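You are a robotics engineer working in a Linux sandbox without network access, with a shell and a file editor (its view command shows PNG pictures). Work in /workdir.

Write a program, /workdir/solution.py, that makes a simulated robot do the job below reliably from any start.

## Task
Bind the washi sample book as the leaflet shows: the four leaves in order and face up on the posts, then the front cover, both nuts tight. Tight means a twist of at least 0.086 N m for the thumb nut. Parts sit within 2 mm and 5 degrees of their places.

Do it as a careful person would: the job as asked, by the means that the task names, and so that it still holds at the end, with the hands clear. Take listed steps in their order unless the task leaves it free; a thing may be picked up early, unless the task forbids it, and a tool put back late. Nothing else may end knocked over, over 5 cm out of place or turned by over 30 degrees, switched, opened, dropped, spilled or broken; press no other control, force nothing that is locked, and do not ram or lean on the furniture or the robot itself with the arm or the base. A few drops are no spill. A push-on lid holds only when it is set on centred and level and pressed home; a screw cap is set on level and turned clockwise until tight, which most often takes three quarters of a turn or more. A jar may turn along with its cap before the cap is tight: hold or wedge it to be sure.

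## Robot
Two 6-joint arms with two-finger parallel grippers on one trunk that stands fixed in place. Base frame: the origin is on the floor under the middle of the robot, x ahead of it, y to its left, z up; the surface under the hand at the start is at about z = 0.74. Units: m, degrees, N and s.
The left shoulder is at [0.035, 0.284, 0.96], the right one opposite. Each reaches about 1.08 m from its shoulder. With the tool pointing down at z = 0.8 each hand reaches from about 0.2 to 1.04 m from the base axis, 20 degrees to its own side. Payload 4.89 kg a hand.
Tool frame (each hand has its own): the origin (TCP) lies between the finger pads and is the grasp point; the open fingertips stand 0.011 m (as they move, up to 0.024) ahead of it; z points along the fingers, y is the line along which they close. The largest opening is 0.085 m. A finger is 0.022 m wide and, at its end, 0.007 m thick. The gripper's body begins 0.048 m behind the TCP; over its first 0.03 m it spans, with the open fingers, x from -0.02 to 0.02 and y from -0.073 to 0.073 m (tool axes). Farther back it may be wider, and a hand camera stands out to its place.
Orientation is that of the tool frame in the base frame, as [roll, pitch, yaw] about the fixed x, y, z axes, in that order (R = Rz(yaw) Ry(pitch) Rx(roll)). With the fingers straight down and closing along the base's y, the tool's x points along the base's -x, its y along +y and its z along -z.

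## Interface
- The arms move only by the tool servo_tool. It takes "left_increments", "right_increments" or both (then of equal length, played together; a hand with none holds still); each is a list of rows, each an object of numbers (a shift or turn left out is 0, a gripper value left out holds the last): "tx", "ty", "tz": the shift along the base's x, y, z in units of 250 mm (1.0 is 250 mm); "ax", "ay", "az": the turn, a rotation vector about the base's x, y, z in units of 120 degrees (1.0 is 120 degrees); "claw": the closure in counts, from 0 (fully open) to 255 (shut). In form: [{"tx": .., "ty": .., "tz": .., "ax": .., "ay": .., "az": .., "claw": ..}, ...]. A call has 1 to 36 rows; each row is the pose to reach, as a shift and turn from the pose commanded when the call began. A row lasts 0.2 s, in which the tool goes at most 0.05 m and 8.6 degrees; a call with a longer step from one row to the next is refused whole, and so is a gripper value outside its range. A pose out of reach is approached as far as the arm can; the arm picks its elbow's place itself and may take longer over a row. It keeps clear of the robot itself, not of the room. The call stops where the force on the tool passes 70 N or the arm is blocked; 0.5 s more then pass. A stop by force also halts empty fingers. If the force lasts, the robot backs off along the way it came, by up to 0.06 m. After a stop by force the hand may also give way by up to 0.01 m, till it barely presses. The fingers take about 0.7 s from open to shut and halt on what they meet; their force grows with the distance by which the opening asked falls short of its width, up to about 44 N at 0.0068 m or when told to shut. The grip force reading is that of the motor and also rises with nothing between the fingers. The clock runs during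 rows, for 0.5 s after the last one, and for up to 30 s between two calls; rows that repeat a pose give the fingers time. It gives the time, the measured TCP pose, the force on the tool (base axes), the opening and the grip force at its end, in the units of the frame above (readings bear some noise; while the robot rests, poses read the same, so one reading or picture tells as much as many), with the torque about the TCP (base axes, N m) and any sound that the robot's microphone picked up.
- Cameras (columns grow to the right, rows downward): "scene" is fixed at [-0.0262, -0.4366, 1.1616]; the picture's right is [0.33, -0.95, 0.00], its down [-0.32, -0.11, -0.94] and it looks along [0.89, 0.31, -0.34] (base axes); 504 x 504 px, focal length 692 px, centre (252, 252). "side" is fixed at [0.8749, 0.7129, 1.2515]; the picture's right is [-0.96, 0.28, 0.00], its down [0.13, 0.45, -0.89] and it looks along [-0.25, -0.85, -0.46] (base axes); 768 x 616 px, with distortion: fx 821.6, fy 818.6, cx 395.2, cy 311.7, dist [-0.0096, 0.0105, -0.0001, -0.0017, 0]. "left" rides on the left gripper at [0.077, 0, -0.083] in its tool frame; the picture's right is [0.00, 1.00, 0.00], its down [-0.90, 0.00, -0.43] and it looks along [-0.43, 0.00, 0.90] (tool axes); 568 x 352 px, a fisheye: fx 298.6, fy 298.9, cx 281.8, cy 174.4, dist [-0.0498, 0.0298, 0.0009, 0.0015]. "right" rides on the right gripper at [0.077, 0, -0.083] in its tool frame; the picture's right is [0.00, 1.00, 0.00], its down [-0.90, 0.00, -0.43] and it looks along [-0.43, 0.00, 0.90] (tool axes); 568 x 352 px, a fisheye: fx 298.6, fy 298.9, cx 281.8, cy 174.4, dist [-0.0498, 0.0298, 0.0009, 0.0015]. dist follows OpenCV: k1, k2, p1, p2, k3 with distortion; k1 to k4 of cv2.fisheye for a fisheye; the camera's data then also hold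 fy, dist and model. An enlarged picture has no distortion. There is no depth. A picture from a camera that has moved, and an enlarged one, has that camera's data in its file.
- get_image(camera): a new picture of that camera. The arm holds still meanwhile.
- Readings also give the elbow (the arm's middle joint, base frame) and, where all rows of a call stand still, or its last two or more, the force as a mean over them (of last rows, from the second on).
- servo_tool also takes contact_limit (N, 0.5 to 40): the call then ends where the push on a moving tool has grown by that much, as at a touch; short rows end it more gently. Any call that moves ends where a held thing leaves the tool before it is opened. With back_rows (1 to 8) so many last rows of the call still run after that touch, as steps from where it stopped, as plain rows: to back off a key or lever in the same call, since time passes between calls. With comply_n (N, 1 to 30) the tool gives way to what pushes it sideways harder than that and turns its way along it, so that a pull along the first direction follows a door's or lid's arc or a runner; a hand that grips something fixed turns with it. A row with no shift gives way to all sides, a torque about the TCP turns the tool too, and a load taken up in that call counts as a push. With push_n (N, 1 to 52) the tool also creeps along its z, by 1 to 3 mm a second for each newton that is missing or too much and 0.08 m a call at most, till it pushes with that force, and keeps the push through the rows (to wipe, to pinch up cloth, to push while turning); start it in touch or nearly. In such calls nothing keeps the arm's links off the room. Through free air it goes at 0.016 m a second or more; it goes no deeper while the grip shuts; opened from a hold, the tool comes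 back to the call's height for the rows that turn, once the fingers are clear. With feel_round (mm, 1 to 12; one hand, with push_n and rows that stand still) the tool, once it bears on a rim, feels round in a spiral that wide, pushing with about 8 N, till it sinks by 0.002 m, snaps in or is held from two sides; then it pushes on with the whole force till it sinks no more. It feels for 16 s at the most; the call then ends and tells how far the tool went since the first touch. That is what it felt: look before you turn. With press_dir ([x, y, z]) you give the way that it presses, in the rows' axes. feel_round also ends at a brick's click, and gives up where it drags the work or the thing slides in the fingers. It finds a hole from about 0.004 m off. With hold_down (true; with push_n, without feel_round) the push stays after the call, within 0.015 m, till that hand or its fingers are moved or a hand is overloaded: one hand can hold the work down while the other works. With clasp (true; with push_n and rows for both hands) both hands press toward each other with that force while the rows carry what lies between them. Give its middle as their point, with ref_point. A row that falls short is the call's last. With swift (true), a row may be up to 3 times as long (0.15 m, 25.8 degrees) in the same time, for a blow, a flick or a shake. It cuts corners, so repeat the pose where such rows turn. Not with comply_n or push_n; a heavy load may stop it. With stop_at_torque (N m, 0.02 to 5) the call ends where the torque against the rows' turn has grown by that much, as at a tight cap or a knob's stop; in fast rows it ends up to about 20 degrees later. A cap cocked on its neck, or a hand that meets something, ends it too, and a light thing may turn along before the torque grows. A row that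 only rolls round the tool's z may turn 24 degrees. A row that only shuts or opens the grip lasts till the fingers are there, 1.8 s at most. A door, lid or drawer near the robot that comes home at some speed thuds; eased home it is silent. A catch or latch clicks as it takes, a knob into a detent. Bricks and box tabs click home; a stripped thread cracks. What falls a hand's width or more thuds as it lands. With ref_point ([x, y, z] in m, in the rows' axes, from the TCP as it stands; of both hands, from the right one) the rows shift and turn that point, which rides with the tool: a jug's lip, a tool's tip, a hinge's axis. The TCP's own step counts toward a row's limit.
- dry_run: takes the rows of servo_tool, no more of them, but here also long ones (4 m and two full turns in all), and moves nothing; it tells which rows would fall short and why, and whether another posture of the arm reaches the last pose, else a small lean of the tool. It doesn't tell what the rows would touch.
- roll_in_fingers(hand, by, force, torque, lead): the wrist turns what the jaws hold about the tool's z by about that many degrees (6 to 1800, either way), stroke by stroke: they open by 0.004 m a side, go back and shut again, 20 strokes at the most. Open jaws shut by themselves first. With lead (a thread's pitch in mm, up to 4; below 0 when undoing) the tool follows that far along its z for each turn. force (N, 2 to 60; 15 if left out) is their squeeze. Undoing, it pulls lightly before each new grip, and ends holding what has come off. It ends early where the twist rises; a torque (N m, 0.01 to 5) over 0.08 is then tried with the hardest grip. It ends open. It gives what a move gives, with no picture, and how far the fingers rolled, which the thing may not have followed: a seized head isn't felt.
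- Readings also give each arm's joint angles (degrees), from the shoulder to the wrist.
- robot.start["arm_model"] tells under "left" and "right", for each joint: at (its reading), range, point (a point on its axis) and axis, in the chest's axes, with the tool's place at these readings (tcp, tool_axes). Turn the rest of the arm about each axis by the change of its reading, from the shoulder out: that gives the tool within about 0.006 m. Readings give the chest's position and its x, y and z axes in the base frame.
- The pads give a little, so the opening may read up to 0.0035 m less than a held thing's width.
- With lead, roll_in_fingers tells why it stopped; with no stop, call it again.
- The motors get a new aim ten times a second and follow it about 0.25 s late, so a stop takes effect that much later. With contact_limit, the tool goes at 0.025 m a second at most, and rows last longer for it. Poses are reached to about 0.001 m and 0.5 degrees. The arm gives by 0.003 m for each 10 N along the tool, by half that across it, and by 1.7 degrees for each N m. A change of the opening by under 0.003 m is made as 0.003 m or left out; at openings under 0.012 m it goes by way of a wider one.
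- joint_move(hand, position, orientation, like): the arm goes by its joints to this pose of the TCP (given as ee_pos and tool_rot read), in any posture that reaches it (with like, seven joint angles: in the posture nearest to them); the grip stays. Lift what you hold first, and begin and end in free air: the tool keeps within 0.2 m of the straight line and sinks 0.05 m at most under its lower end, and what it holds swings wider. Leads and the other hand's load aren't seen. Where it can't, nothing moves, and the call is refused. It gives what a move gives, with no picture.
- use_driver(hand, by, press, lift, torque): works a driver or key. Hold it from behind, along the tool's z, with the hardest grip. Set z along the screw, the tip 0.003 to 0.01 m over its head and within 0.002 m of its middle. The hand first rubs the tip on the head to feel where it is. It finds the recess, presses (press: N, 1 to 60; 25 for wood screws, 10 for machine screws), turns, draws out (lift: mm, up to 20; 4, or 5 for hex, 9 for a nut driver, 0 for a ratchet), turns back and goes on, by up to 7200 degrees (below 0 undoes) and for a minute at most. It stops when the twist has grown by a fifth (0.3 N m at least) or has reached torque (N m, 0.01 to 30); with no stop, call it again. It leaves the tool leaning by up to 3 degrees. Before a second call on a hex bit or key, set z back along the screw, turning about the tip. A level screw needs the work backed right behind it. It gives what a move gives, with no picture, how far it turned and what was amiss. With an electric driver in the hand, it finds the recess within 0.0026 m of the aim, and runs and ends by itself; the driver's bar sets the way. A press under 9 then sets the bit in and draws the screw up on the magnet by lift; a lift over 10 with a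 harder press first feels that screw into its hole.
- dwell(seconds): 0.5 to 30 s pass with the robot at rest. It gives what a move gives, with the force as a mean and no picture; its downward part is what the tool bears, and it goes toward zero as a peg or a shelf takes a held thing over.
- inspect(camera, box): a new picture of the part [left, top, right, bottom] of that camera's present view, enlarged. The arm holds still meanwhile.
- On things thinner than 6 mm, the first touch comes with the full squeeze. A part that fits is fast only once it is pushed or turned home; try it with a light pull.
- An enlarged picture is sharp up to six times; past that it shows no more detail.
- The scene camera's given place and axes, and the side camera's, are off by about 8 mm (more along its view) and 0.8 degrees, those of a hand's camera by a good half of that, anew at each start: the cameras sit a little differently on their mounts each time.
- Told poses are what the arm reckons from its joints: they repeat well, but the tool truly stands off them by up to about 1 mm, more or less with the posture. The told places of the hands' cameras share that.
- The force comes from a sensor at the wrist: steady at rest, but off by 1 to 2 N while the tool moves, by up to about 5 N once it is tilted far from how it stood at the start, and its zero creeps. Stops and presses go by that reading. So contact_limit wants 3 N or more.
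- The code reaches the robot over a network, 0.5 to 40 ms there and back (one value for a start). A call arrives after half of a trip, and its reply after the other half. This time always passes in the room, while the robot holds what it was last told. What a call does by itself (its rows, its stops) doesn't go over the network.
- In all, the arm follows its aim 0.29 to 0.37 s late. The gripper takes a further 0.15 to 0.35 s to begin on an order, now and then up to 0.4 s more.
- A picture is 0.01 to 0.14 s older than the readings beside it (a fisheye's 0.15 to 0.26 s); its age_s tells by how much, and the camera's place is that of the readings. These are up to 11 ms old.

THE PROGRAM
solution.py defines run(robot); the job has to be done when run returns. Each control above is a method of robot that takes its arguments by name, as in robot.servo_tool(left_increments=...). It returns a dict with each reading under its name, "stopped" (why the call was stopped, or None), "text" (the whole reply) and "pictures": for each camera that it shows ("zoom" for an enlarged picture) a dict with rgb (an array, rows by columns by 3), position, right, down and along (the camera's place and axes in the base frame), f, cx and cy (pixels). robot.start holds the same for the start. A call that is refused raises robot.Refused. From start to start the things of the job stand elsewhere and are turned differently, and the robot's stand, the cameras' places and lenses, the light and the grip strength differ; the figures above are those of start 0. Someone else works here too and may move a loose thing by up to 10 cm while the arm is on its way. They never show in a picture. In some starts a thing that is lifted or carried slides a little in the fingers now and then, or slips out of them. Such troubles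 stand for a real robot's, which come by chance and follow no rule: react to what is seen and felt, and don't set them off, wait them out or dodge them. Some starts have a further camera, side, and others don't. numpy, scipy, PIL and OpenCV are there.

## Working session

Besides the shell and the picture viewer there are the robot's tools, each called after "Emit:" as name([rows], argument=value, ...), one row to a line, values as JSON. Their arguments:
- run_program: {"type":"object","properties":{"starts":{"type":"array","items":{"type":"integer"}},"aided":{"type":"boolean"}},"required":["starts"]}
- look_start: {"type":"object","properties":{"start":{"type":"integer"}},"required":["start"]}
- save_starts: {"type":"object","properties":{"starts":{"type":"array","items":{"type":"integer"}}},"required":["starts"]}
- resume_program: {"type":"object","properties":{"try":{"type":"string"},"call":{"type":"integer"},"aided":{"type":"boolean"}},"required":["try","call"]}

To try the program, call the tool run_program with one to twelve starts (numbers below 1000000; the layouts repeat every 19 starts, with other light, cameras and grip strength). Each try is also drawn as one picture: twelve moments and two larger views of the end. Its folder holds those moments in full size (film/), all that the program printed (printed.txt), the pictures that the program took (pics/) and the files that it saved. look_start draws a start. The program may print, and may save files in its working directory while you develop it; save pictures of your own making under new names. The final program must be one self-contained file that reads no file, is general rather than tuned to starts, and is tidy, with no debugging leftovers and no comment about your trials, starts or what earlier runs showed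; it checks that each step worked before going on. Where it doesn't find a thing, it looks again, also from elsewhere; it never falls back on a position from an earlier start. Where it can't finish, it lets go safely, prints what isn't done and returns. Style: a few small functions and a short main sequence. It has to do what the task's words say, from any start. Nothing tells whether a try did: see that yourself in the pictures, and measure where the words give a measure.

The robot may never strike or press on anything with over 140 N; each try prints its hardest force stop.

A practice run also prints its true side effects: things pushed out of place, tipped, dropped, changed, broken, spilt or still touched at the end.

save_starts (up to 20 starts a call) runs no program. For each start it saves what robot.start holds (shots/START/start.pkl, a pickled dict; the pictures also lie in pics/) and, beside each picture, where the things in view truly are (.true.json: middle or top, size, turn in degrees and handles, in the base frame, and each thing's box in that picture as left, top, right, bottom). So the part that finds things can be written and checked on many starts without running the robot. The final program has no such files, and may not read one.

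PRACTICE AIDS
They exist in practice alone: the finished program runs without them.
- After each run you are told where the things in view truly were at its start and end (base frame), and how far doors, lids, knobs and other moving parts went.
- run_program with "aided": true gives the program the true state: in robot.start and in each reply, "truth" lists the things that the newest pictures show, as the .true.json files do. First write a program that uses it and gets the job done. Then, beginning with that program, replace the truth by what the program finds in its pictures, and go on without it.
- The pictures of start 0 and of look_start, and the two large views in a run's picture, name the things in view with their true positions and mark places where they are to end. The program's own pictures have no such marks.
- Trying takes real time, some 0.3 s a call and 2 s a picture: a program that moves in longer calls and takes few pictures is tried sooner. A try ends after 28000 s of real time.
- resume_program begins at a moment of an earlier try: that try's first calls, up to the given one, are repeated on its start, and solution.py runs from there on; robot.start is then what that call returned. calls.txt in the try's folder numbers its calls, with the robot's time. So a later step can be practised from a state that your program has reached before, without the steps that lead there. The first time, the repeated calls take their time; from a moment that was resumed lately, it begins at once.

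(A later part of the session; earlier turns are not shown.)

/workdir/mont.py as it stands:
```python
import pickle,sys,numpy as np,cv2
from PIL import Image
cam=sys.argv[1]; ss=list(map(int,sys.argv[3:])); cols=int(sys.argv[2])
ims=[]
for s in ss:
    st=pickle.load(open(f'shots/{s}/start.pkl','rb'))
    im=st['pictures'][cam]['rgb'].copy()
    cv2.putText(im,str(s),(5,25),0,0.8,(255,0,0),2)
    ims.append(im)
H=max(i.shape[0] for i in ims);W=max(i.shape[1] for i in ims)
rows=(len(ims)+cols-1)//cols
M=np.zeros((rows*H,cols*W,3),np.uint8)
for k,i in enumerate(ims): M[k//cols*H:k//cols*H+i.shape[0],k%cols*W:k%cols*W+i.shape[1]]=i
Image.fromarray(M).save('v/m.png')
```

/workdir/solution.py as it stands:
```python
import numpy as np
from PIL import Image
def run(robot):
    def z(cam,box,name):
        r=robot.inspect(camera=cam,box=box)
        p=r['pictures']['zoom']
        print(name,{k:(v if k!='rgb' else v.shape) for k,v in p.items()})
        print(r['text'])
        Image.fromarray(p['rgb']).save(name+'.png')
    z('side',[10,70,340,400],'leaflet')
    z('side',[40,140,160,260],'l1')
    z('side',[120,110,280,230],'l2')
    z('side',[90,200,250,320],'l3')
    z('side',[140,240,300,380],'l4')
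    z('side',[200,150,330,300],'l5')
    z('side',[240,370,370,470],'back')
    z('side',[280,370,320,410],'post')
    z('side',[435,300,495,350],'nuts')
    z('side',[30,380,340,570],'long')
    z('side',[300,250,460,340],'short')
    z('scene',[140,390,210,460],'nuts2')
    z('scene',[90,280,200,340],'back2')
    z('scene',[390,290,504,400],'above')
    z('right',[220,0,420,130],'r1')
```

View /workdir/runs/002_start0/leaflet.png

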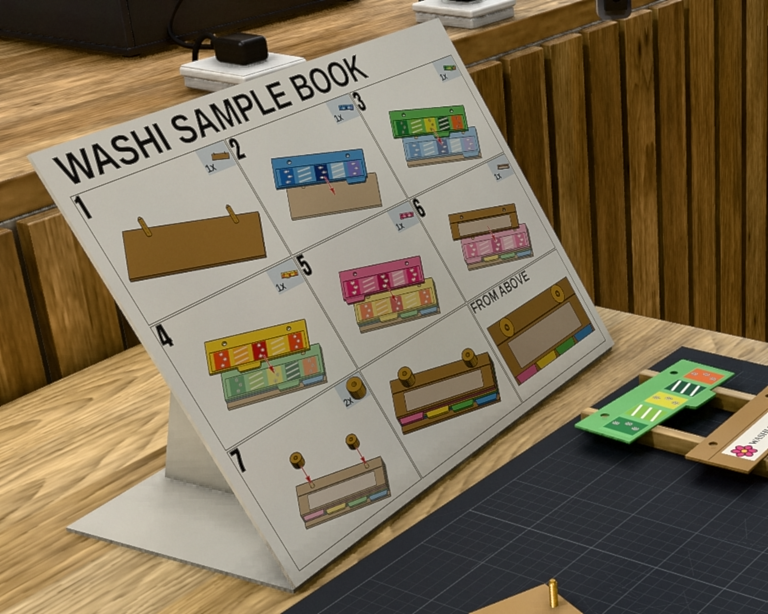

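View /workdir/runs/002_start0/long.png

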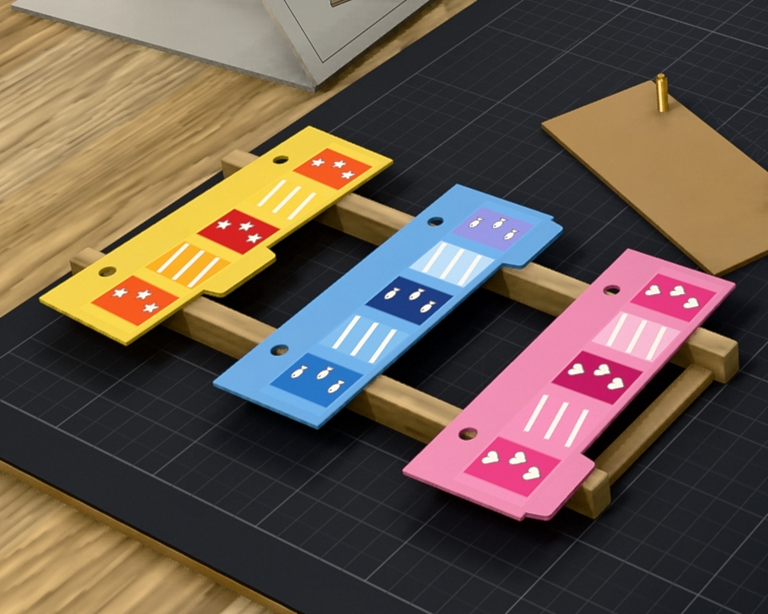

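View /workdir/runs/002_start0/short.png

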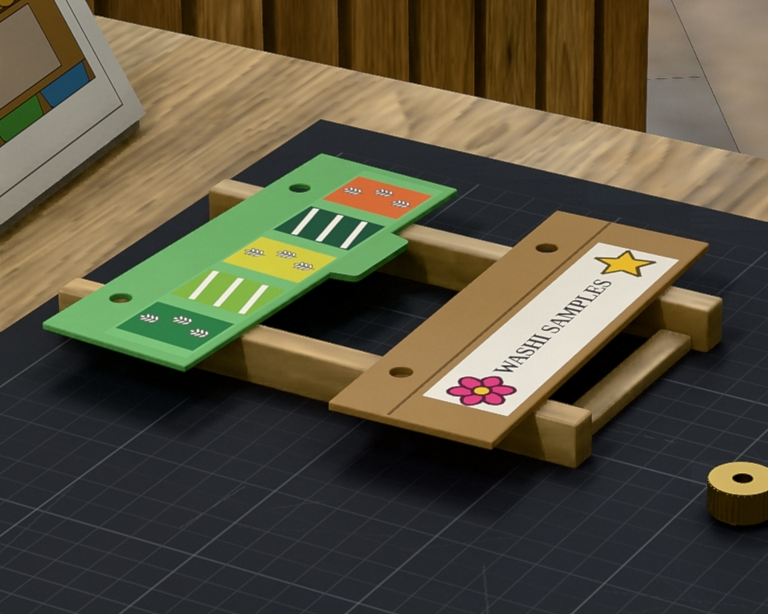

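```bash
cd /workdir; cat > cat.py <<'E'
import sys,numpy as np
from PIL import Image
# usage: cat.py out cols scale files...
out,cols,sc=sys.argv[1],int(sys.argv[2]),float(sys.argv[3])
ims=[Image.open(f).convert('RGB') for f in sys.argv[4:]]
ims=[i.resize((int(i.width*sc),int(i.height*sc)),Image.LANCZOS) if sc!=1 else i for i in ims]
W=max(i.width for i in ims);H=max(i.height for i in ims)
rows=(len(ims)+cols-1)//cols
M=Image.new('RGB',(W*cols,H*rows))
for k,i in enumerate(ims): M.paste(i,(k%cols*W,k//cols*H))
M.save(out)
E
cd runs/002_start0; python3 ../../cat.py ../../v/m.png 2 1 back.png post.png nuts.png nuts2.png
```

```text
(no output)
```

View /workdir/v/m.png

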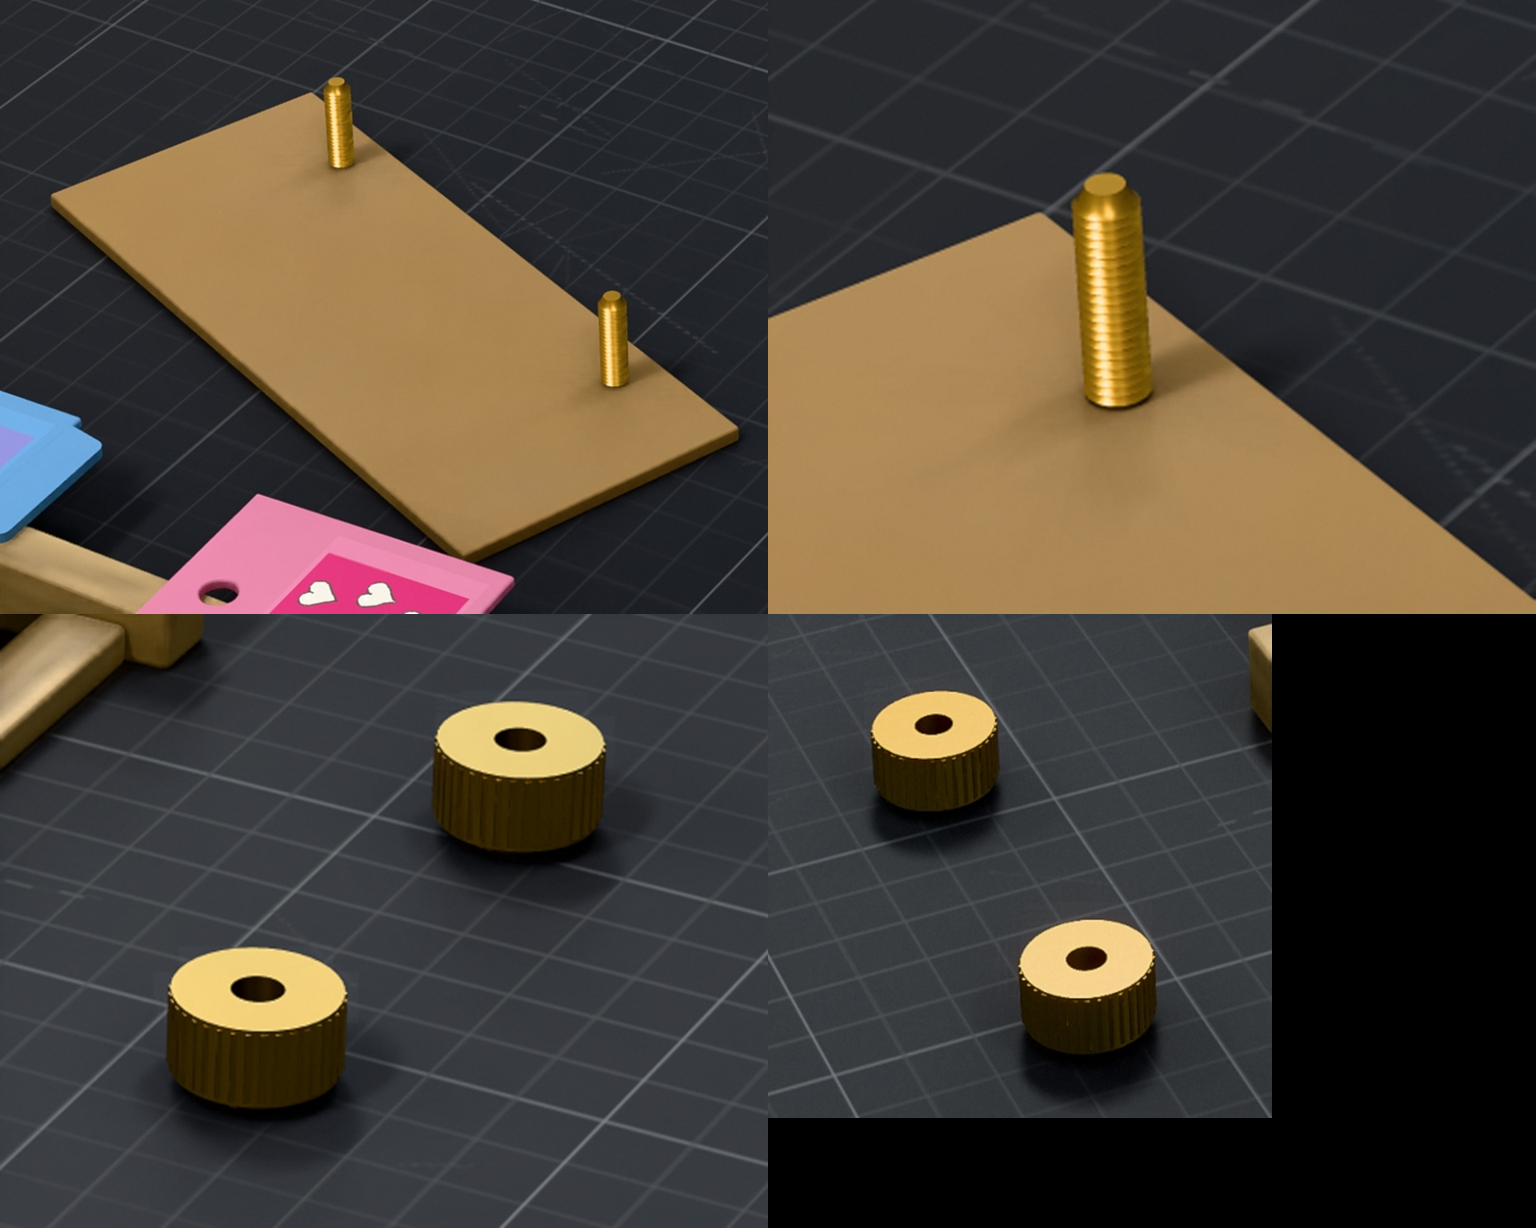

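```bash
cd /workdir; cat > lay.py <<'E'
import json,pickle,glob,sys,numpy as np
def things(s):
    T={}
    for f in glob.glob(f'shots/{s}/pics/*.true.json'):
        for t in json.load(open(f))['things']:
            T[(t['name'],tuple(t['centre']))]=t
    return list(T.values())
if __name__=='__main__':
  for s in range(19):
    T=things(s); m=[t for t in T if 'mat' in t['name']][0]
    a=np.radians(m['yaw']); R=np.array([[np.cos(a),-np.sin(a)],[np.sin(a),np.cos(a)]])
    out=f'{s:2d} '
    for t in sorted(T,key=lambda t:t['name']):
        if t['name'] in('back cover','sample book leaflet','thumb nut'):
            uv=R.T@(np.array(t['centre'][:2])-m['centre'][:2])
            out+='%s (%.3f %.3f %4d) '%(t['name'][:5],*uv,(t['yaw']-m['yaw']+180)%360-180)
    for n in ('yellow','blue','back'):
        c=np.array([t for t in T if t['name'].startswith(n)][0]['centre'][:2])
        out+=' %s L%.3f R%.3f'%(n,np.linalg.norm(c-[.06,.42]),np.linalg.norm(c-[.06,-.42]))
    print(out)
E
python3 lay.py; python3 - <<'E'
import pickle
for s in range(0,20):
    st=pickle.load(open(f'/workdir/shots/{s}/start.pkl','rb'))
    for c in ('left','right'):
        p=st['pictures'][c]; print(s,c,p['rgb'].shape,p['f'],p.get('fy'),p['cx'],p['cy'],p.get('dist'),p.get('model'), st[c+'_joint angles'])
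E
```

```text
 0 back  (-0.076 0.003 -112) sampl (0.103 0.311    5) thumb (0.171 -0.055    0) thumb (0.236 -0.055    0)  yellow L0.983 R0.978 blue L0.899 R0.952 back L0.824 R0.811
 1 back  (0.003 0.007   26) sampl (0.097 0.313    0) thumb (0.182 -0.069    4) thumb (0.252 -0.059  104)  yellow L0.913 R1.012 blue L0.833 R0.996 back L0.727 R0.776
 2 back  (-0.011 0.003  128) sampl (0.025 0.315   -3) thumb (0.158 -0.066  161) thumb (0.207 -0.059  -63)  yellow L0.893 R0.950 blue L0.809 R0.931 back L0.717 R0.724
 3 back  (-0.059 0.020  -58) sampl (0.027 0.322   -4) thumb (0.198 -0.058   52) thumb (0.253 -0.041  -92)  yellow L0.986 R0.979 blue L0.902 R0.952 back L0.842 R0.798
 4 back  (-0.016 0.021  131) sampl (0.011 0.344   -3) thumb (0.148 -0.069 -120) thumb (0.235 -0.054    0)  yellow L0.953 R1.027 blue L0.872 R1.007 back L0.787 R0.809
 5 back  (-0.000 0.016    0) sampl (0.071 0.323   -1) thumb (0.151 -0.074  178) thumb (0.235 -0.055    0)  yellow L0.912 R0.998 blue L0.830 R0.980 back L0.738 R0.765
 6 back  (-0.015 0.021  -19) sampl (0.011 0.294    0) thumb (0.183 -0.066   52) thumb (0.235 -0.055    0)  yellow L0.923 R0.916 blue L0.837 R0.892 back L0.779 R0.693
 7 back  (-0.041 0.014  -80) sampl (0.087 0.309   -4) thumb (0.170 -0.055    0) thumb (0.252 -0.062 -180)  yellow L0.889 R1.037 blue L0.811 R1.024 back L0.715 R0.849
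 8 back  (-0.000 0.016    0) sampl (-0.019 0.307    1) thumb (0.177 -0.074  -92) thumb (0.218 -0.066 -128)  yellow L0.898 R0.989 blue L0.817 R0.972 back L0.729 R0.756
 9 back  (0.000 0.016    0) sampl (-0.054 0.326    5) thumb (0.170 -0.055    0) thumb (0.235 -0.055    0)  yellow L0.882 R0.943 blue L0.798 R0.924 back L0.722 R0.709
10 back  (-0.013 0.036  142) sampl (0.129 0.296   -1) thumb (0.170 -0.054    0) thumb (0.235 -0.053    0)  yellow L0.889 R0.967 blue L0.806 R0.949 back L0.744 R0.750
11 back  (-0.051 0.008  -86) sampl (-0.091 0.332   -8) thumb (0.170 -0.054    0) thumb (0.212 -0.047  171)  yellow L0.907 R0.881 blue L0.821 R0.858 back L0.759 R0.691
12 back  (0.000 0.016    0) sampl (0.045 0.306    4) thumb (0.151 -0.055 -157) thumb (0.202 -0.038  152)  yellow L0.986 R0.979 blue L0.902 R0.952 back L0.828 R0.740
13 back  (-0.008 -0.003  -61) sampl (0.049 0.315   -6) thumb (0.152 -0.073  138) thumb (0.235 -0.056    0)  yellow L0.917 R0.922 blue L0.831 R0.897 back L0.748 R0.686
14 back  (-0.008 0.014  127) sampl (-0.018 0.328   12) thumb (0.157 -0.045 -176) thumb (0.206 -0.056  -15)  yellow L0.933 R1.047 blue L0.855 R1.030 back L0.751 R0.823
15 back  (-0.001 0.016    0) sampl (-0.059 0.328    6) thumb (0.170 -0.054    0) thumb (0.221 -0.038   -1)  yellow L0.891 R0.965 blue L0.808 R0.947 back L0.724 R0.732
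16 back  (-0.025 0.016 -168) sampl (-0.064 0.327   -9) thumb (0.170 -0.055    0) thumb (0.204 -0.070   45)  yellow L0.923 R0.916 blue L0.837 R0.892 back L0.775 R0.702
17 back  (-0.023 0.029   10) sampl (-0.025 0.296    2) thumb (0.170 -0.055    0) thumb (0.224 -0.042   62)  yellow L0.912 R0.998 blue L0.830 R0.980 back L0.757 R0.790
18 back  (-0.014 0.006  151) thumb (0.170 -0.054    0) thumb (0.209 -0.073   20)  yellow L0.939 R0.963 blue L0.855 R0.940 back L0.770 R0.738
0 left (352, 568, 3) 298.6 298.9 281.8 174.4 [-0.0498  0.0298  0.0009  0.0015] fisheye [10.4, 15.5, 0.0, 85.2, 100.8, 90.0, 10.4]
0 right (352, 568, 3) 298.6 298.9 281.8 174.4 [-0.0498  0.0298  0.0009  0.0015] fisheye [-2.0, 15.8, 0.0, 82.8, 98.5, 90.0, -1.9]
1 left (352, 568, 3) 298.6 298.9 281.8 174.4 [-0.0498  0.0298  0.0009  0.0015] fisheye [-6.6, 18.1, 0.0, 89.8, 107.8, 90.0, -6.7]
1 right (352, 568, 3) 298.6 298.9 281.8 174.4 [-0.0498  0.0298  0.0009  0.0015] fisheye [-0.9, 11.3, 0.0, 93.6, 105.0, 90.0, -1.0]
2 left (352, 568, 3) 298.6 298.9 281.8 174.4 [-0.0498  0.0298  0.0009  0.0015] fisheye [-3.2, 25.0, 0.0, 79.7, 104.6, 90.0, -3.2]
2 right (352, 568, 3) 298.6 298.9 281.8 174.4 [-0.0498  0.0298  0.0009  0.0015] fisheye [1.8, -7.2, 0.0, 105.6, 98.3, 89.8, 1.7]
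3 left (352, 568, 3) 298.6 298.9 281.8 174.4 [-0.0498  0.0298  0.0009  0.0015] fisheye [13.4, 19.3, 0.0, 90.4, 109.8, 90.0, 13.3]
3 right (352, 568, 3) 298.6 298.9 281.8 174.4 [-0.0498  0.0298  0.0009  0.0015] fisheye [-8.0, 2.9, 0.0, 104.9, 107.8, 90.0, -8.0]
4 left (352, 568, 3) 298.6 298.9 281.8 174.4 [-0.0498  0.0298  0.0009  0.0015] fisheye [0.1, 10.7, 0.0, 88.7, 99.5, 89.9, 0.1]
4 right (352, 568, 3) 298.6 298.9 281.8 174.4 [-0.0498  0.0298  0.0009  0.0015] fisheye [-4.6, 17.0, 0.0, 85.4, 102.5, 90.0, -4.6]
5 left (352, 568, 3) 298.6 298.9 281.8 174.4 [-0.0498  0.0298  0.0009  0.0015] fisheye [-2.0, 20.0, 0.0, 83.9, 104.0, 90.0, -2.0]
5 right (352, 568, 3) 298.6 298.9 281.8 174.4 [-0.0498  0.0298  0.0009  0.0015] fisheye [0.4, 1.4, 0.0, 103.1, 104.5, 89.9, 0.5]
6 left (352, 568, 3) 298.6 298.9 281.8 174.4 [-0.0498  0.0298  0.0009  0.0015] fisheye [14.3, 5.2, 0.0, 92.8, 98.0, 90.0, 14.3]
6 right (352, 568, 3) 298.6 298.9 281.8 174.4 [-0.0498  0.0298  0.0009  0.0015] fisheye [-5.5, 20.7, 0.0, 84.6, 105.4, 90.0, -5.7]
7 left (352, 568, 3) 298.6 298.9 281.8 174.4 [-0.0498  0.0298  0.0009  0.0015] fisheye [3.3, 2.3, 0.0, 105.2, 107.4, 89.9, 3.2]
7 right (352, 568, 3) 298.6 298.9 281.8 174.4 [-0.0498  0.0298  0.0009  0.0015] fisheye [17.4, 18.2, 0.0, 84.6, 103.0, 90.1, 17.5]
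8 left (352, 568, 3) 298.6 298.9 281.8 174.4 [-0.0498  0.0298  0.0009  0.0015] fisheye [-1.0, 16.9, 0.0, 80.5, 97.4, 90.0, -1.1]
8 right (352, 568, 3) 298.6 298.9 281.8 174.4 [-0.0498  0.0298  0.0009  0.0015] fisheye [3.9, 11.1, 0.0, 98.3, 109.4, 90.0, 3.9]
9 left (352, 568, 3) 298.6 298.9 281.8 174.4 [-0.0498  0.0298  0.0009  0.0015] fisheye [15.2, 9.1, 0.0, 101.6, 110.7, 90.0, 15.2]
9 right (352, 568, 3) 298.6 298.9 281.8 174.4 [-0.0498  0.0298  0.0009  0.0015] fisheye [-4.5, 16.2, 0.0, 94.7, 110.9, 90.0, -4.5]
10 left (352, 568, 3) 298.6 298.9 281.8 174.4 [-0.0498  0.0298  0.0009  0.0015] fisheye [6.6, 21.5, 0.0, 81.8, 103.3, 90.0, 6.6]
10 right (352, 568, 3) 298.6 298.9 281.8 174.4 [-0.0498  0.0298  0.0009  0.0015] fisheye [-4.8, 5.9, 0.0, 91.7, 97.8, 90.0, -4.8]
11 left (352, 568, 3) 298.6 298.9 281.8 174.4 [-0.0498  0.0298  0.0009  0.0015] fisheye [20.5, 12.0, 0.0, 86.6, 98.6, 90.0, 20.3]
11 right (352, 568, 3) 298.6 298.9 281.8 174.4 [-0.0498  0.0298  0.0009  0.0015] fisheye [-9.4, -5.2, 0.0, 111.7, 106.5, 90.0, -9.4]
12 left (352, 568, 3) 298.6 298.9 281.8 174.4 [-0.0498  0.0298  0.0009  0.0015] fisheye [14.0, 4.9, 0.0, 93.0, 97.8, 90.0, 14.0]
12 right (352, 568, 3) 298.6 298.9 281.8 174.4 [-0.0498  0.0298  0.0009  0.0015] fisheye [-0.7, 8.6, 0.0, 104.0, 112.6, 90.1, -0.8]
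13 left (352, 568, 3) 298.6 298.9 281.8 174.4 [-0.0498  0.0298  0.0009  0.0015] fisheye [13.4, 4.6, 0.0, 96.2, 100.8, 90.0, 13.4]
13 right (352, 568, 3) 298.6 298.9 281.8 174.4 [-0.0498  0.0298  0.0009  0.0015] fisheye [-4.2, 13.2, 0.0, 96.9, 110.1, 90.0, -4.1]
14 left (352, 568, 3) 298.6 298.9 281.8 174.4 [-0.0498  0.0298  0.0009  0.0015] fisheye [8.7, -0.4, 0.0, 99.8, 99.4, 90.0, 8.7]
14 right (352, 568, 3) 298.6 298.9 281.8 174.4 [-0.0498  0.0298  0.0009  0.0015] fisheye [1.6, 16.4, 0.0, 83.0, 99.4, 90.0, 1.6]
15 left (352, 568, 3) 298.6 298.9 281.8 174.4 [-0.0498  0.0298  0.0009  0.0015] fisheye [12.4, 3.7, 0.0, 98.0, 101.7, 90.1, 12.4]
15 right (352, 568, 3) 298.6 298.9 281.8 174.4 [-0.0498  0.0298  0.0009  0.0015] fisheye [0.5, 12.8, 0.0, 91.5, 104.3, 90.0, 0.4]
16 left (352, 568, 3) 298.6 298.9 281.8 174.4 [-0.0498  0.0298  0.0009  0.0015] fisheye [13.8, 23.3, 0.0, 83.8, 107.2, 90.0, 13.8]
16 right (352, 568, 3) 298.6 298.9 281.8 174.4 [-0.0498  0.0298  0.0009  0.0015] fisheye [-11.0, 4.8, 0.0, 96.3, 101.2, 90.0, -11.0]
17 left (352, 568, 3) 298.6 298.9 281.8 174.4 [-0.0498  0.0298  0.0009  0.0015] fisheye [-0.5, 6.5, 0.0, 106.5, 112.9, 90.0, -0.6]
17 right (352, 568, 3) 298.6 298.9 281.8 174.4 [-0.0498  0.0298  0.0009  0.0015] fisheye [10.5, 10.1, 0.0, 100.8, 111.0, 90.0, 10.5]
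18 left (352, 568, 3) 298.6 298.9 281.8 174.4 [-0.0498  0.0298  0.0009  0.0015] fisheye [12.6, 18.4, 0.0, 90.6, 109.0, 90.0, 12.5]
18 right (352, 568, 3) 298.6 298.9 281.8 174.4 [-0.0498  0.0298  0.0009  0.0015] fisheye [7.6, -1.7, 0.0, 99.3, 97.4, 90.0, 7.6]
19 left (352, 568, 3) 298.6 298.9 281.8 174.4 [-0.0498  0.0298  0.0009  0.0015] fisheye [5.8, 9.4, 0.0, 93.2, 102.6, 90.0, 5.8]
19 right (352, 568, 3) 298.6 298.9 281.8 174.4 [-0.0498  0.0298  0.0009  0.0015] fisheye [-0.4, 1.2, 0.0, 106.6, 107.8, 90.0, -0.4]
```

```bash
cd /workdir; python3 mont.py right 3 0 1 2 3 4 5 6 7 8 9 10 11 12 13 14
```

```text
(no output)
```

View /workdir/v/m.png

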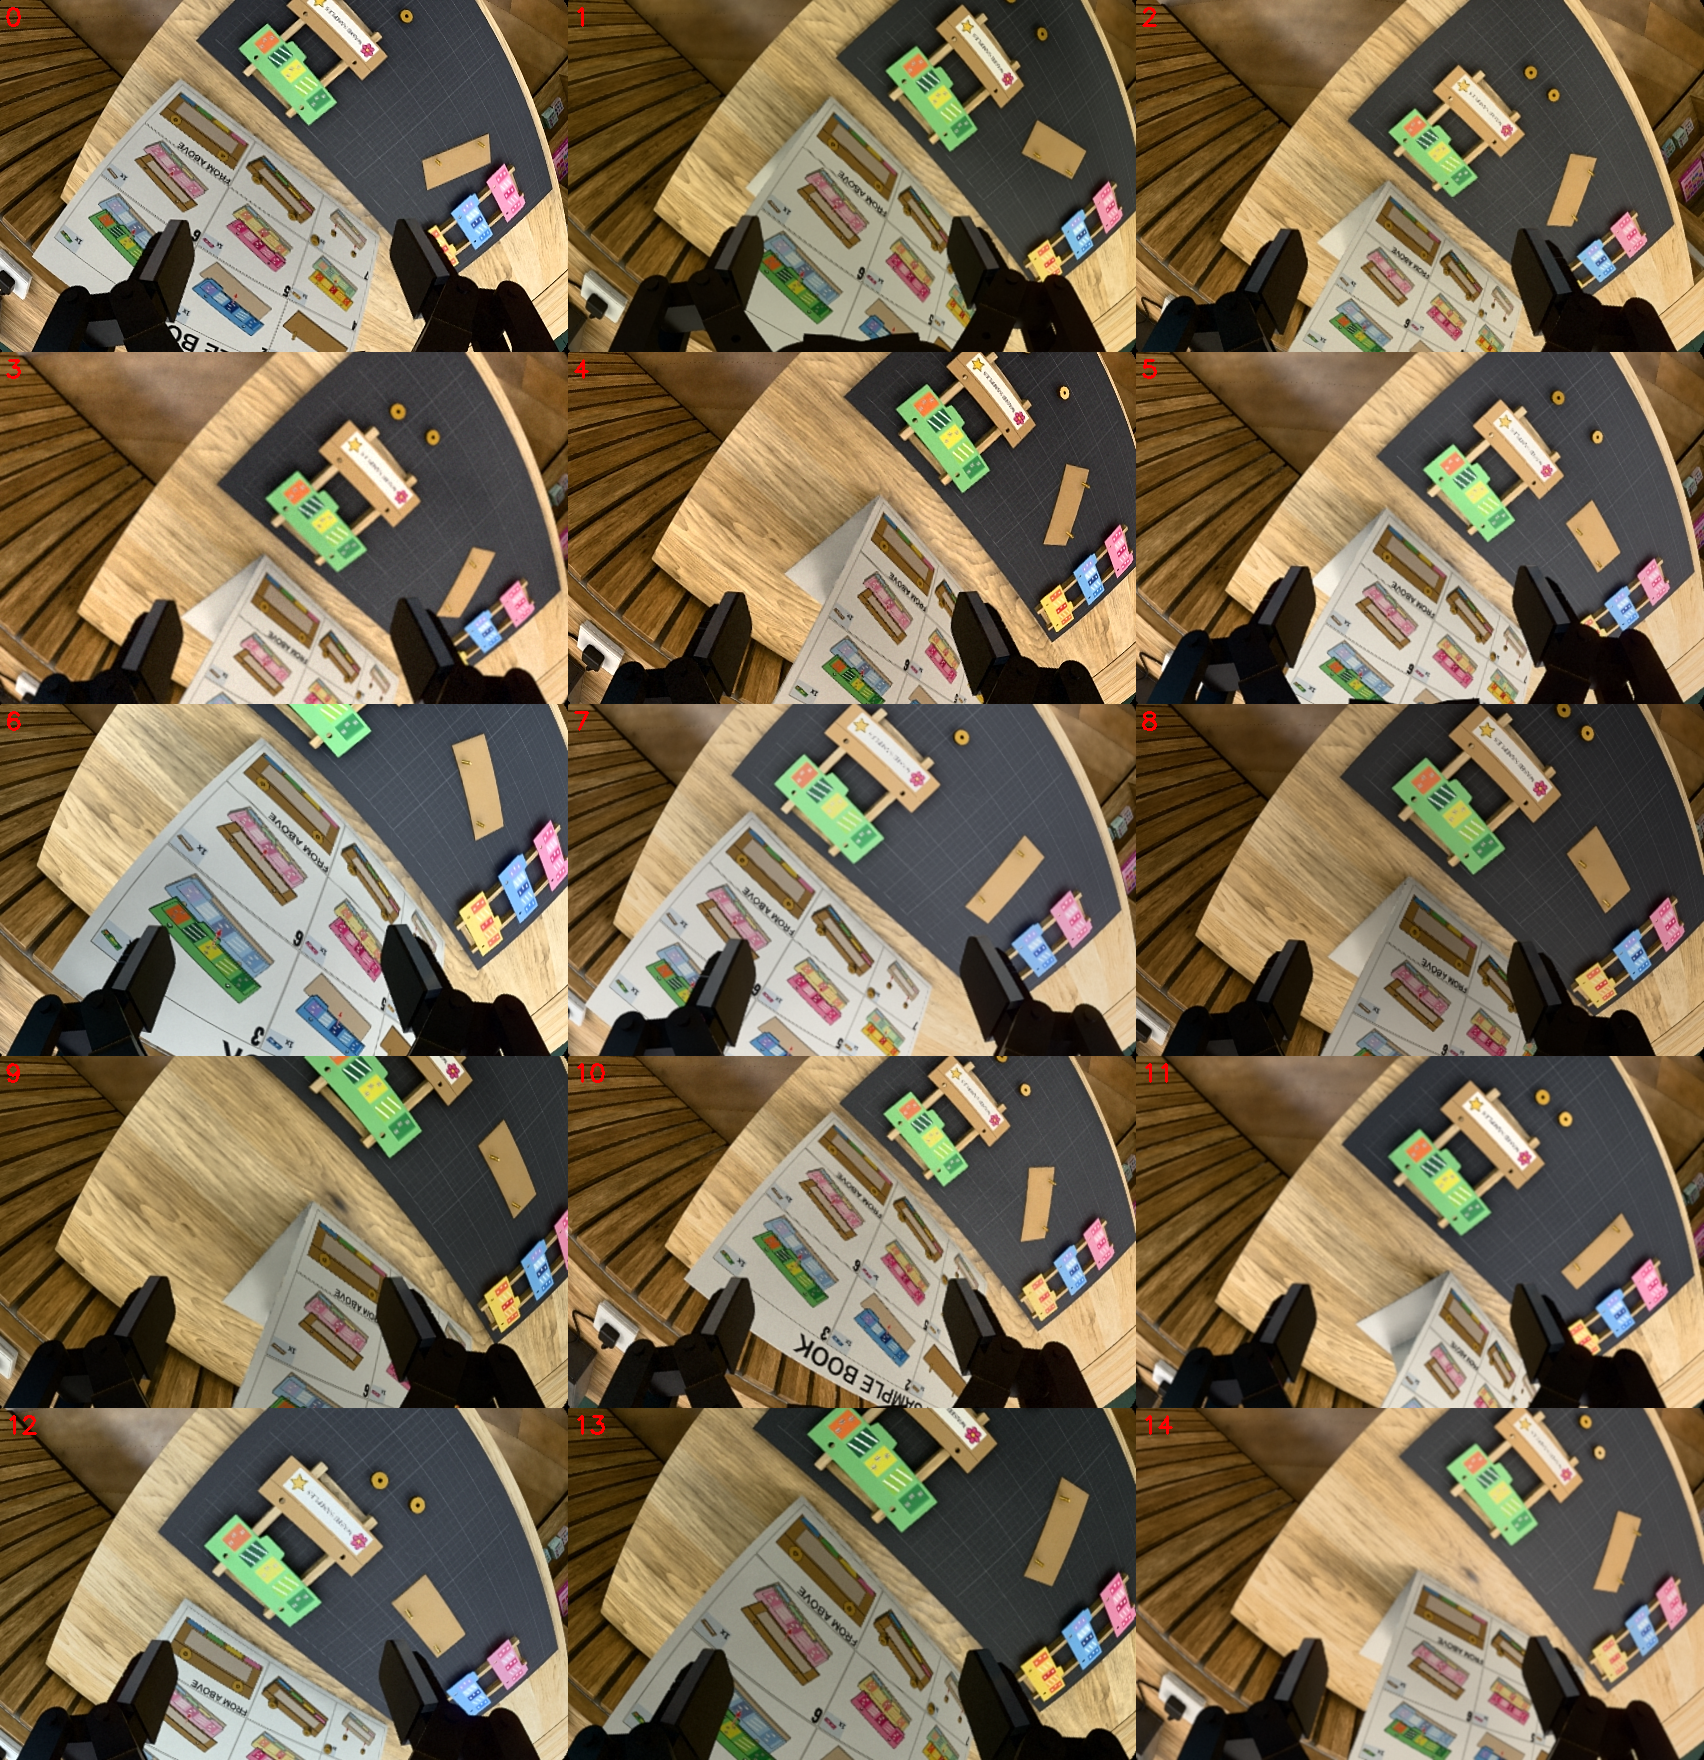

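```bash
cd /workdir; python3 - <<'E'
import pickle,json,numpy as np,cv2
from PIL import Image
ims=[]
for s in range(19):
    st=pickle.load(open(f'shots/{s}/start.pkl','rb'))
    best=None
    for c in ('side','scene','right'):
        T=[t for t in json.load(open(f'shots/{s}/pics/000_{c}.true.json'))['things'] if 'leaflet' in t['name']]
        if T:
            b=T[0]['box']; a=(b[2]-b[0])*(b[3]-b[1])*(0.5 if c=='right' else 1)
            if best is None or a>best[0]: best=(a,c,b)
    if best is None: im=st['pictures']['side']['rgb']
    else:
        b=best[2]; im=st['pictures'][best[1]]['rgb'][max(b[1],0):b[3],max(b[0],0):b[2]]
    im=cv2.resize(im,(380,330)); cv2.putText(im,str(s),(5,25),0,0.8,(255,0,0),2); ims.append(im)
ims.append(ims[0]*0)
Image.fromarray(np.vstack([np.hstack(ims[i*5:i*5+5]) for i in range(4)])).save('v/m.png')
E
```

```text
(no output)
```

View /workdir/v/m.png

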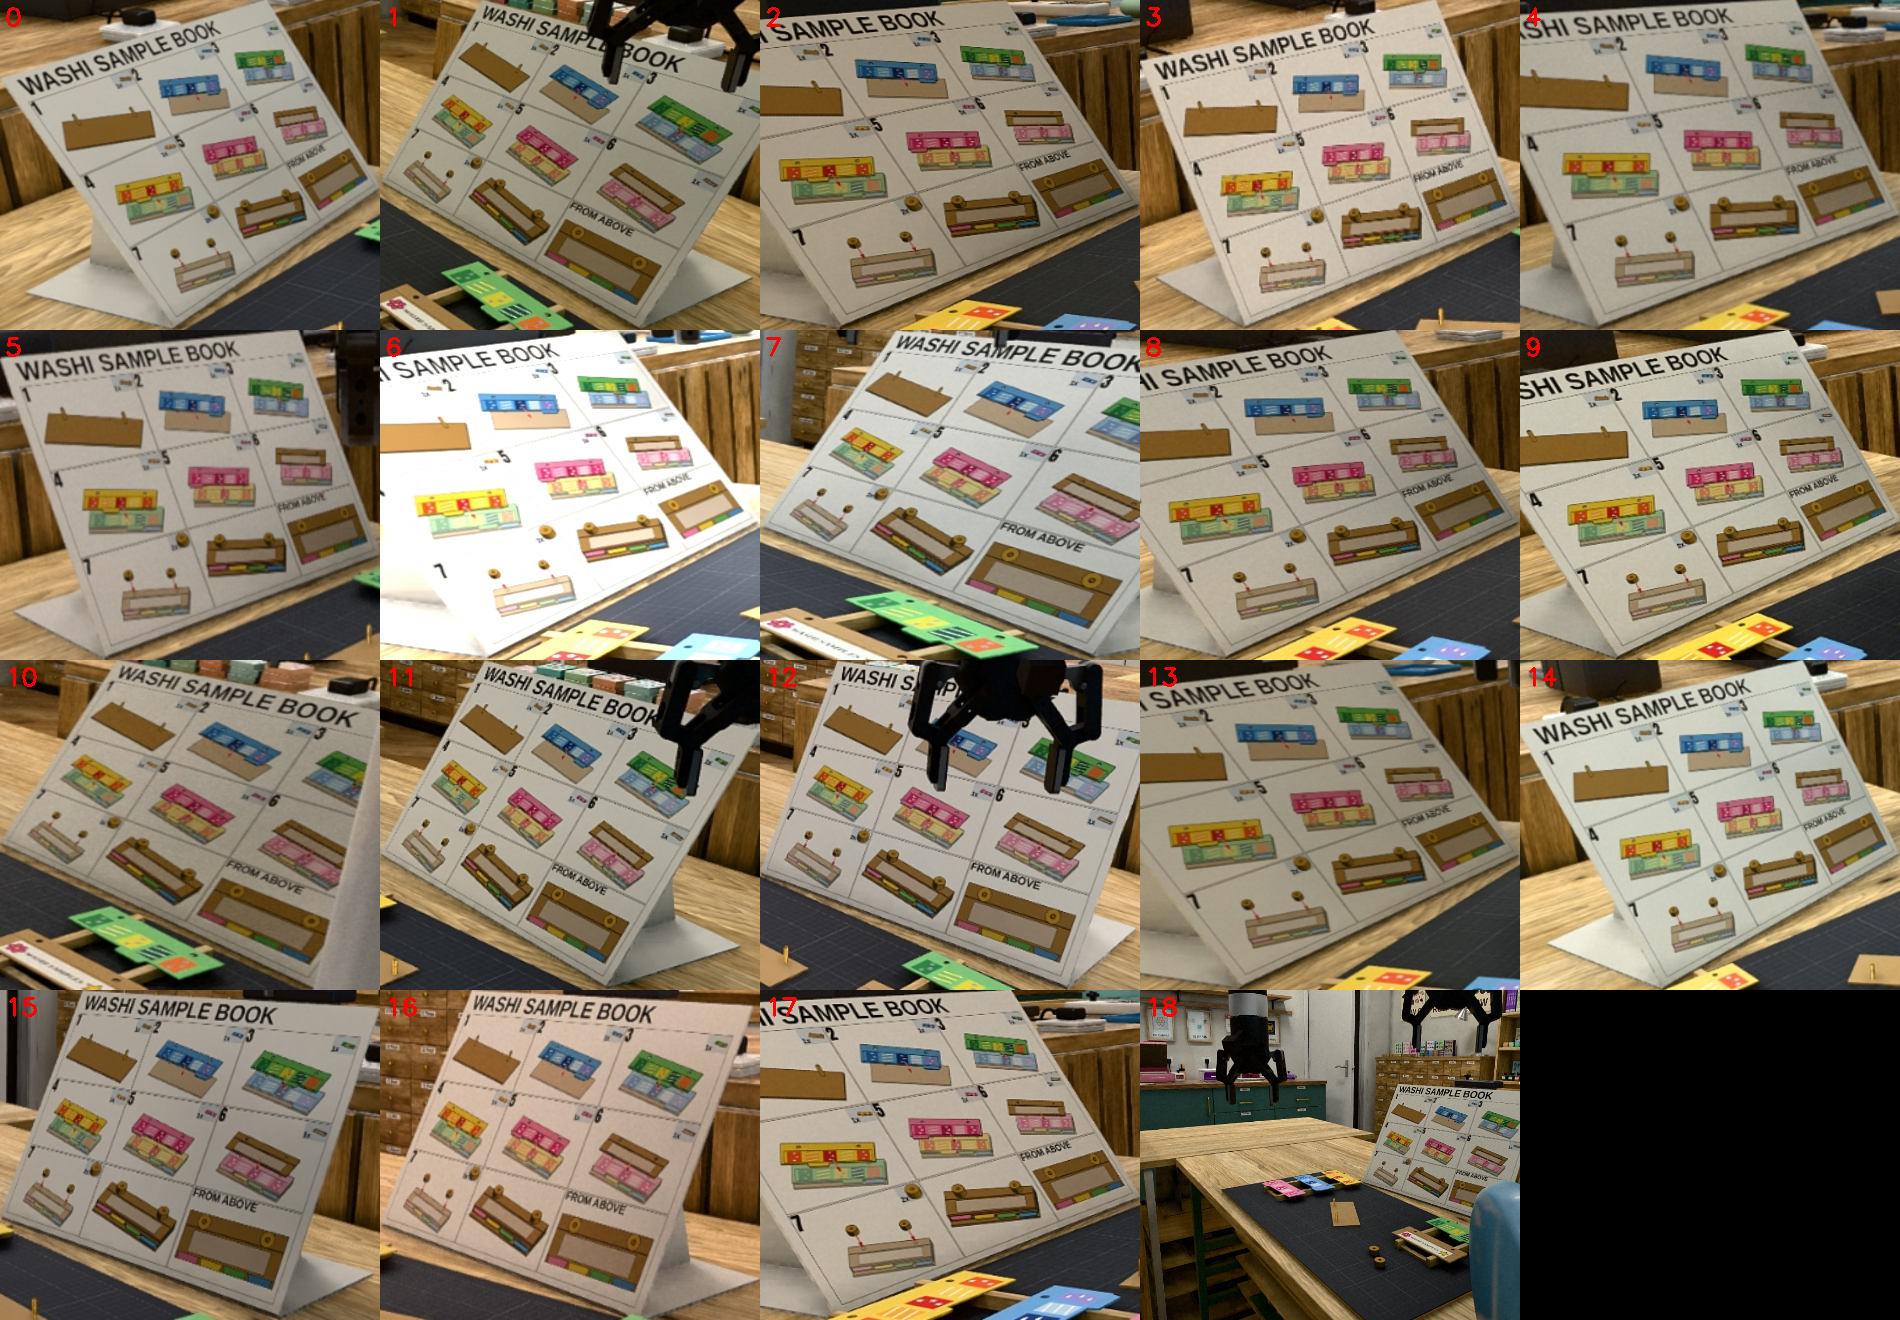

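```bash
cd /workdir; cat > xlib.py <<'E'
import numpy as np, pickle, cv2
from scipy.spatial.transform import Rotation as Rot
def down(yaw, lean=0):
    """tool x along heading yaw, z down"""
    return Rot.from_euler('z',yaw,degrees=True).as_matrix()@np.diag([1.,-1,-1])@Rot.from_euler('y',lean,degrees=True).as_matrix()
class X:
    def __init__(s,robot):
        s.robot=robot; s.r=robot.start; s.truth={}; s.note(robot.start); s.log=[]
    def note(s,r):
        if 'left_ee_pos' in r: s.r=r
        for t in r.get('truth',[]) or []:
            s.truth[t['name']]=t
        return r
    def pose(s,h):
        return np.array(s.r[h+'_ee_pos']),Rot.from_euler('xyz',s.r[h+'_tool_rot'],degrees=True).as_matrix()
    def show(s,h,tag=''):
        r=s.r
        print(tag,'t',r['time'],r[h+'_ee_pos'],r[h+'_tool_rot'],'F',r[h+'_contact_force'],'T',r[h+'_torque'],'gap',r[h+'_finger_gap'],r[h+'_grip_force'],'q',r[h+'_joint angles'],r['stopped'])
    def move(s,h,p=None,R=None,claw=None,step=0.04,turn=8,hold=0,rv=None,**kw):
        p0,R0=s.pose(h)
        d=np.zeros(3) if p is None else np.array(p)-p0
        w=np.zeros(3) if R is None else np.degrees(Rot.from_matrix(R@R0.T).as_rotvec())
        if rv is not None: w=np.array(rv,float)
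        n=max(1,int(np.ceil(max(np.linalg.norm(d)/step,np.linalg.norm(w)/turn))))
        n=min(n,36-hold)
        rows=[]
        for k in list(range(1,n+1))+[n]*hold:
            row=dict(zip(('tx','ty','tz','ax','ay','az'),map(float,np.r_[d/0.25,w/120]*k/n)))
            if claw is not None: row['claw']=claw
            rows.append(row)
        return s.note(s.robot.servo_tool(**{h+'_increments':rows},**kw))
    def pic(s,h,name,box=None):
        r=s.robot.get_image(camera=h) if box is None else s.robot.inspect(camera=h,box=box)
        p=r['pictures'][h if box is None else 'zoom']
        s.note(r)
        d=dict(p); 
        if h in('left','right'): d['tool']=s.pose(h)
        d['truth']=r.get('truth')
        pickle.dump(d,open(name+'.pkl','wb')); cv2.imwrite(name+'.png',p['rgb'][...,::-1])
        return r
E
cat > e1.py <<'E'
def run(robot):
    x=X(robot); h='left'
    print(robot.start.keys()); print(robot.start['truth'])
    T=x.truth
    r=x.move(h,[0.62,0.05,0.9],down(180)); x.show(h); print(r['text']); print(r.keys(), list(r['pictures']))
    r=x.pic(h,'a0'); print(r.keys(), r['text'])
    for c in (0,30,60,90,105,120,150,180,200,220,240,255,200,105,0):
        x.move(h,claw=c,hold=3); x.show(h,'claw %d'%c)
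    # touch the mat at a free place
    for c in (0,60,105,160,200,255):
        x.move(h,[0.62,0.0,0.785],down(180),claw=c,hold=3); x.show(h,'above')
        r=x.move(h,[0.62,0.0,0.755],step=0.002,contact_limit=3); x.show(h,'touch %d'%c)
        if c==0: print(r['text'])
        x.note(robot.dwell(seconds=0.5)); x.show(h,'dwell')
        x.move(h,[0.62,0.0,0.785])
    x.move(h,[0.62,0.0,0.85],claw=0)
    b=T['back cover']; c=np.array(b['centre'])
    for k,(yaw,z) in enumerate([(b['yaw'],0.86),(b['yaw'],0.80),(b['yaw']+90,0.82),(b['yaw']+180,0.82)]):
        x.move(h,[c[0],c[1],z],down(yaw)); x.show(h,'back')
        x.pic(h,'b%d'%k)
        r=x.pic(h,'bz%d'%k,[108,0,460,352])
        if k==0: print(r['text'], r.keys())
    x.move(h,[c[0],c[1],0.86],down(200))
    for n in ('pink','blue'):
        b=T[n+' sample leaf']; c=np.array(b['centre'])
        x.move(h,[c[0],c[1],0.83],down(b['yaw'])); x.show(h,n)
        x.pic(h,n); x.pic(h,n+'z',[184,40,384,240])
    b=T['yellow sample leaf']; c=np.array(b['centre'])
    p0,R0=x.pose(h)
    d=(np.array([c[0],c[1],0.83])-p0)/0.25
    print(robot.dry_run(left_increments=[dict(tx=d[0],ty=d[1],tz=d[2])]))
E
cat xlib.py e1.py > solution.py
```

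```text
(no output)
```

Emit:
run_program(starts=[0], aided=true)

```text
start 0: the program ran to its end; ended at 85 s after 62 calls; force stops 0; side effects: none; picture: runs/003_start0/film.png
truly, at the start (base frame, m): back cover middle [0.761, -0.013, 0.758], turned 112.0 degrees; blue sample leaf middle [0.883, 0.059, 0.763], turned -134.0 degrees; green sample leaf middle [0.633, -0.3, 0.763], turned -139.0 degrees; yellow sample leaf middle [0.946, -0.005, 0.763], turned -138.0 degrees; pink sample leaf middle [0.821, 0.124, 0.763], turned -133.0 degrees; front cover middle [0.573, -0.239, 0.763], turned -134.0 degrees; thumb nut middle [0.543, -0.143, 0.753], turned -136.0 degrees; thumb nut middle [0.496, -0.188, 0.753], turned -136.0 degrees; sample book leaflet middle [0.846, -0.359, 0.873], turned -131.0 degrees; short leaf rest middle [0.604, -0.271, 0.755], turned -136.0 degrees; black work mat middle [0.704, -0.064, 0.744], turned -136.0 degrees; long leaf rest middle [0.886, 0.056, 0.755], turned -136.0 degrees
truly, at the end (base frame, m): back cover middle [0.761, -0.013, 0.758], turned 112.0 degrees; blue sample leaf middle [0.883, 0.059, 0.763], turned -134.0 degrees; green sample leaf middle [0.633, -0.3, 0.763], turned -139.0 degrees; yellow sample leaf middle [0.946, -0.005, 0.763], turned -138.0 degrees; pink sample leaf middle [0.821, 0.124, 0.763], turned -133.0 degrees; front cover middle [0.573, -0.239, 0.763], turned -134.0 degrees; thumb nut middle [0.543, -0.143, 0.753], turned -136.0 degrees; thumb nut middle [0.496, -0.188, 0.753], turned -136.0 degrees; long leaf rest middle [0.886, 0.056, 0.755], turned -136.0 degrees; black work mat middle [0.704, -0.064, 0.744], turned -136.0 degrees; sample book leaflet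 middle [0.846, -0.359, 0.873], turned -131.0 degrees; short leaf rest middle [0.604, -0.271, 0.755], turned -136.0 degrees
.3] None
pink t 83.6 [0.8212, 0.1243, 0.8299] [179.9, -0.1, -132.9] F [-0.3, -0.1, 0.5] T [0.02, -0.03, 0.0] gap 0.0853 0.1 q [11.8, 53.3, 0.0, 57.9, 111.0, 90.0, 58.9] None
blue t 84.9 [0.8825, 0.0585, 0.8294] [179.7, -0.2, -133.8] F [0.3, -0.8, 0.3] T [0.1, 0.06, 0.0] gap 0.0853 0.0 q [15.1, 70.0, 0.0, 24.8, 94.5, 90.0, 61.4] None
{'stopped': None, 'text': 'left hand would fall short: row 1 (row 1: joint 3 at its end (1 is at the shoulder); short by 0.067 m and 0.0 degrees; no clear posture reaches the last pose from here)', 'left hand would fall short': 'row 1 (row 1: joint 3 at its end (1 is at the shoulder); short by 0.067 m and 0.0 degrees; no clear posture reaches the last pose from here)', 'truth': [{'name': 'back cover', 'centre': [0.761, -0.013, 0.758], 'size': [0.14, 0.058, 0.021], 'yaw': 112.0, 'tilt': 0, 'foot_top_z': [0.748, 0.769]}, {'name': 'blue sample leaf', 'centre': [0.883, 0.059, 0.763], 'size': [0.14, 0.058, 0.002], 'yaw': -134.0, 'tilt': 0, 'foot_top_z': [0.762, 0.764]}, {'name': 'green sample leaf', 'centre': [0.633, -0.3, 0.763], 'size': [0.14, 0.058, 0.002], 'yaw': -139.0, 'tilt': 0, 'foot_top_z': [0.762, 0.764]}, {'name': 'yellow sample leaf', 'centre': [0.946, -0.005, 0.763], 'size': [0.14, 0.058, 0.002], 'yaw': -138.0, 'tilt': 0, 'foot_top_z': [0.762, 0.764]}, {'name': 'pink sample leaf', 'centre': [0.821, 0.124, 0.763], 'size': [0.14, 0.058, 0.002], 'yaw': -133.0, 'tilt': 0, 'foot_top_z': [0.762, 0.764]}, {'name': 'front cover', 'centre': [0.573, -0.239, 0.763], 'size': [0.14, 0.05, 0.003], 'yaw': -134.0, 'tilt': 0, 'foot_top_z': [0.762, 0.765]}, {'name': 'thumb nut', 'centre': [0.543, -0.143, 0.753], 'size': [0.018, 0.018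, 0.011], 'yaw': -136.0, 'tilt': 0, 'foot_top_z': [0.748, 0.759]}, {'name': 'thumb nut', 'centre': [0.496, -0.188, 0.753], 'size': [0.018, 0.018, 0.011], 'yaw': -136.0, 'tilt': 0, 'foot_top_z': [0.748, 0.759]}, {'name': 'long leaf rest', 'centre': [0.886, 0.056, 0.755], 'size': [0.09, 0.26, 0.014], 'yaw': -136.0, 'tilt': 0, 'foot_top_z': [0.748, 0.762]}, {'name': 'black work mat', 'centre': [0.704, -0.064, 0.744], 'size': [0.68, 0.36, 0.008], 'yaw': -136.0, 'tilt': 0, 'foot_top_z': [0.74, 0.748]}, {'name': 'sample book leaflet', 'centre': [0.846, -0.359, 0.873], 'size': [0.42, 0.193, 0.265], 'yaw': -131.0, 'tilt': 0, 'foot_top_z': [0.74, 1.005]}, {'name': 'short leaf rest', 'centre': [0.604, -0.271, 0.755], 'size': [0.09, 0.17, 0.014], 'yaw': -136.0, 'tilt': 0, 'foot_top_z': [0.748, 0.762]}], 'pictures': {}}
```

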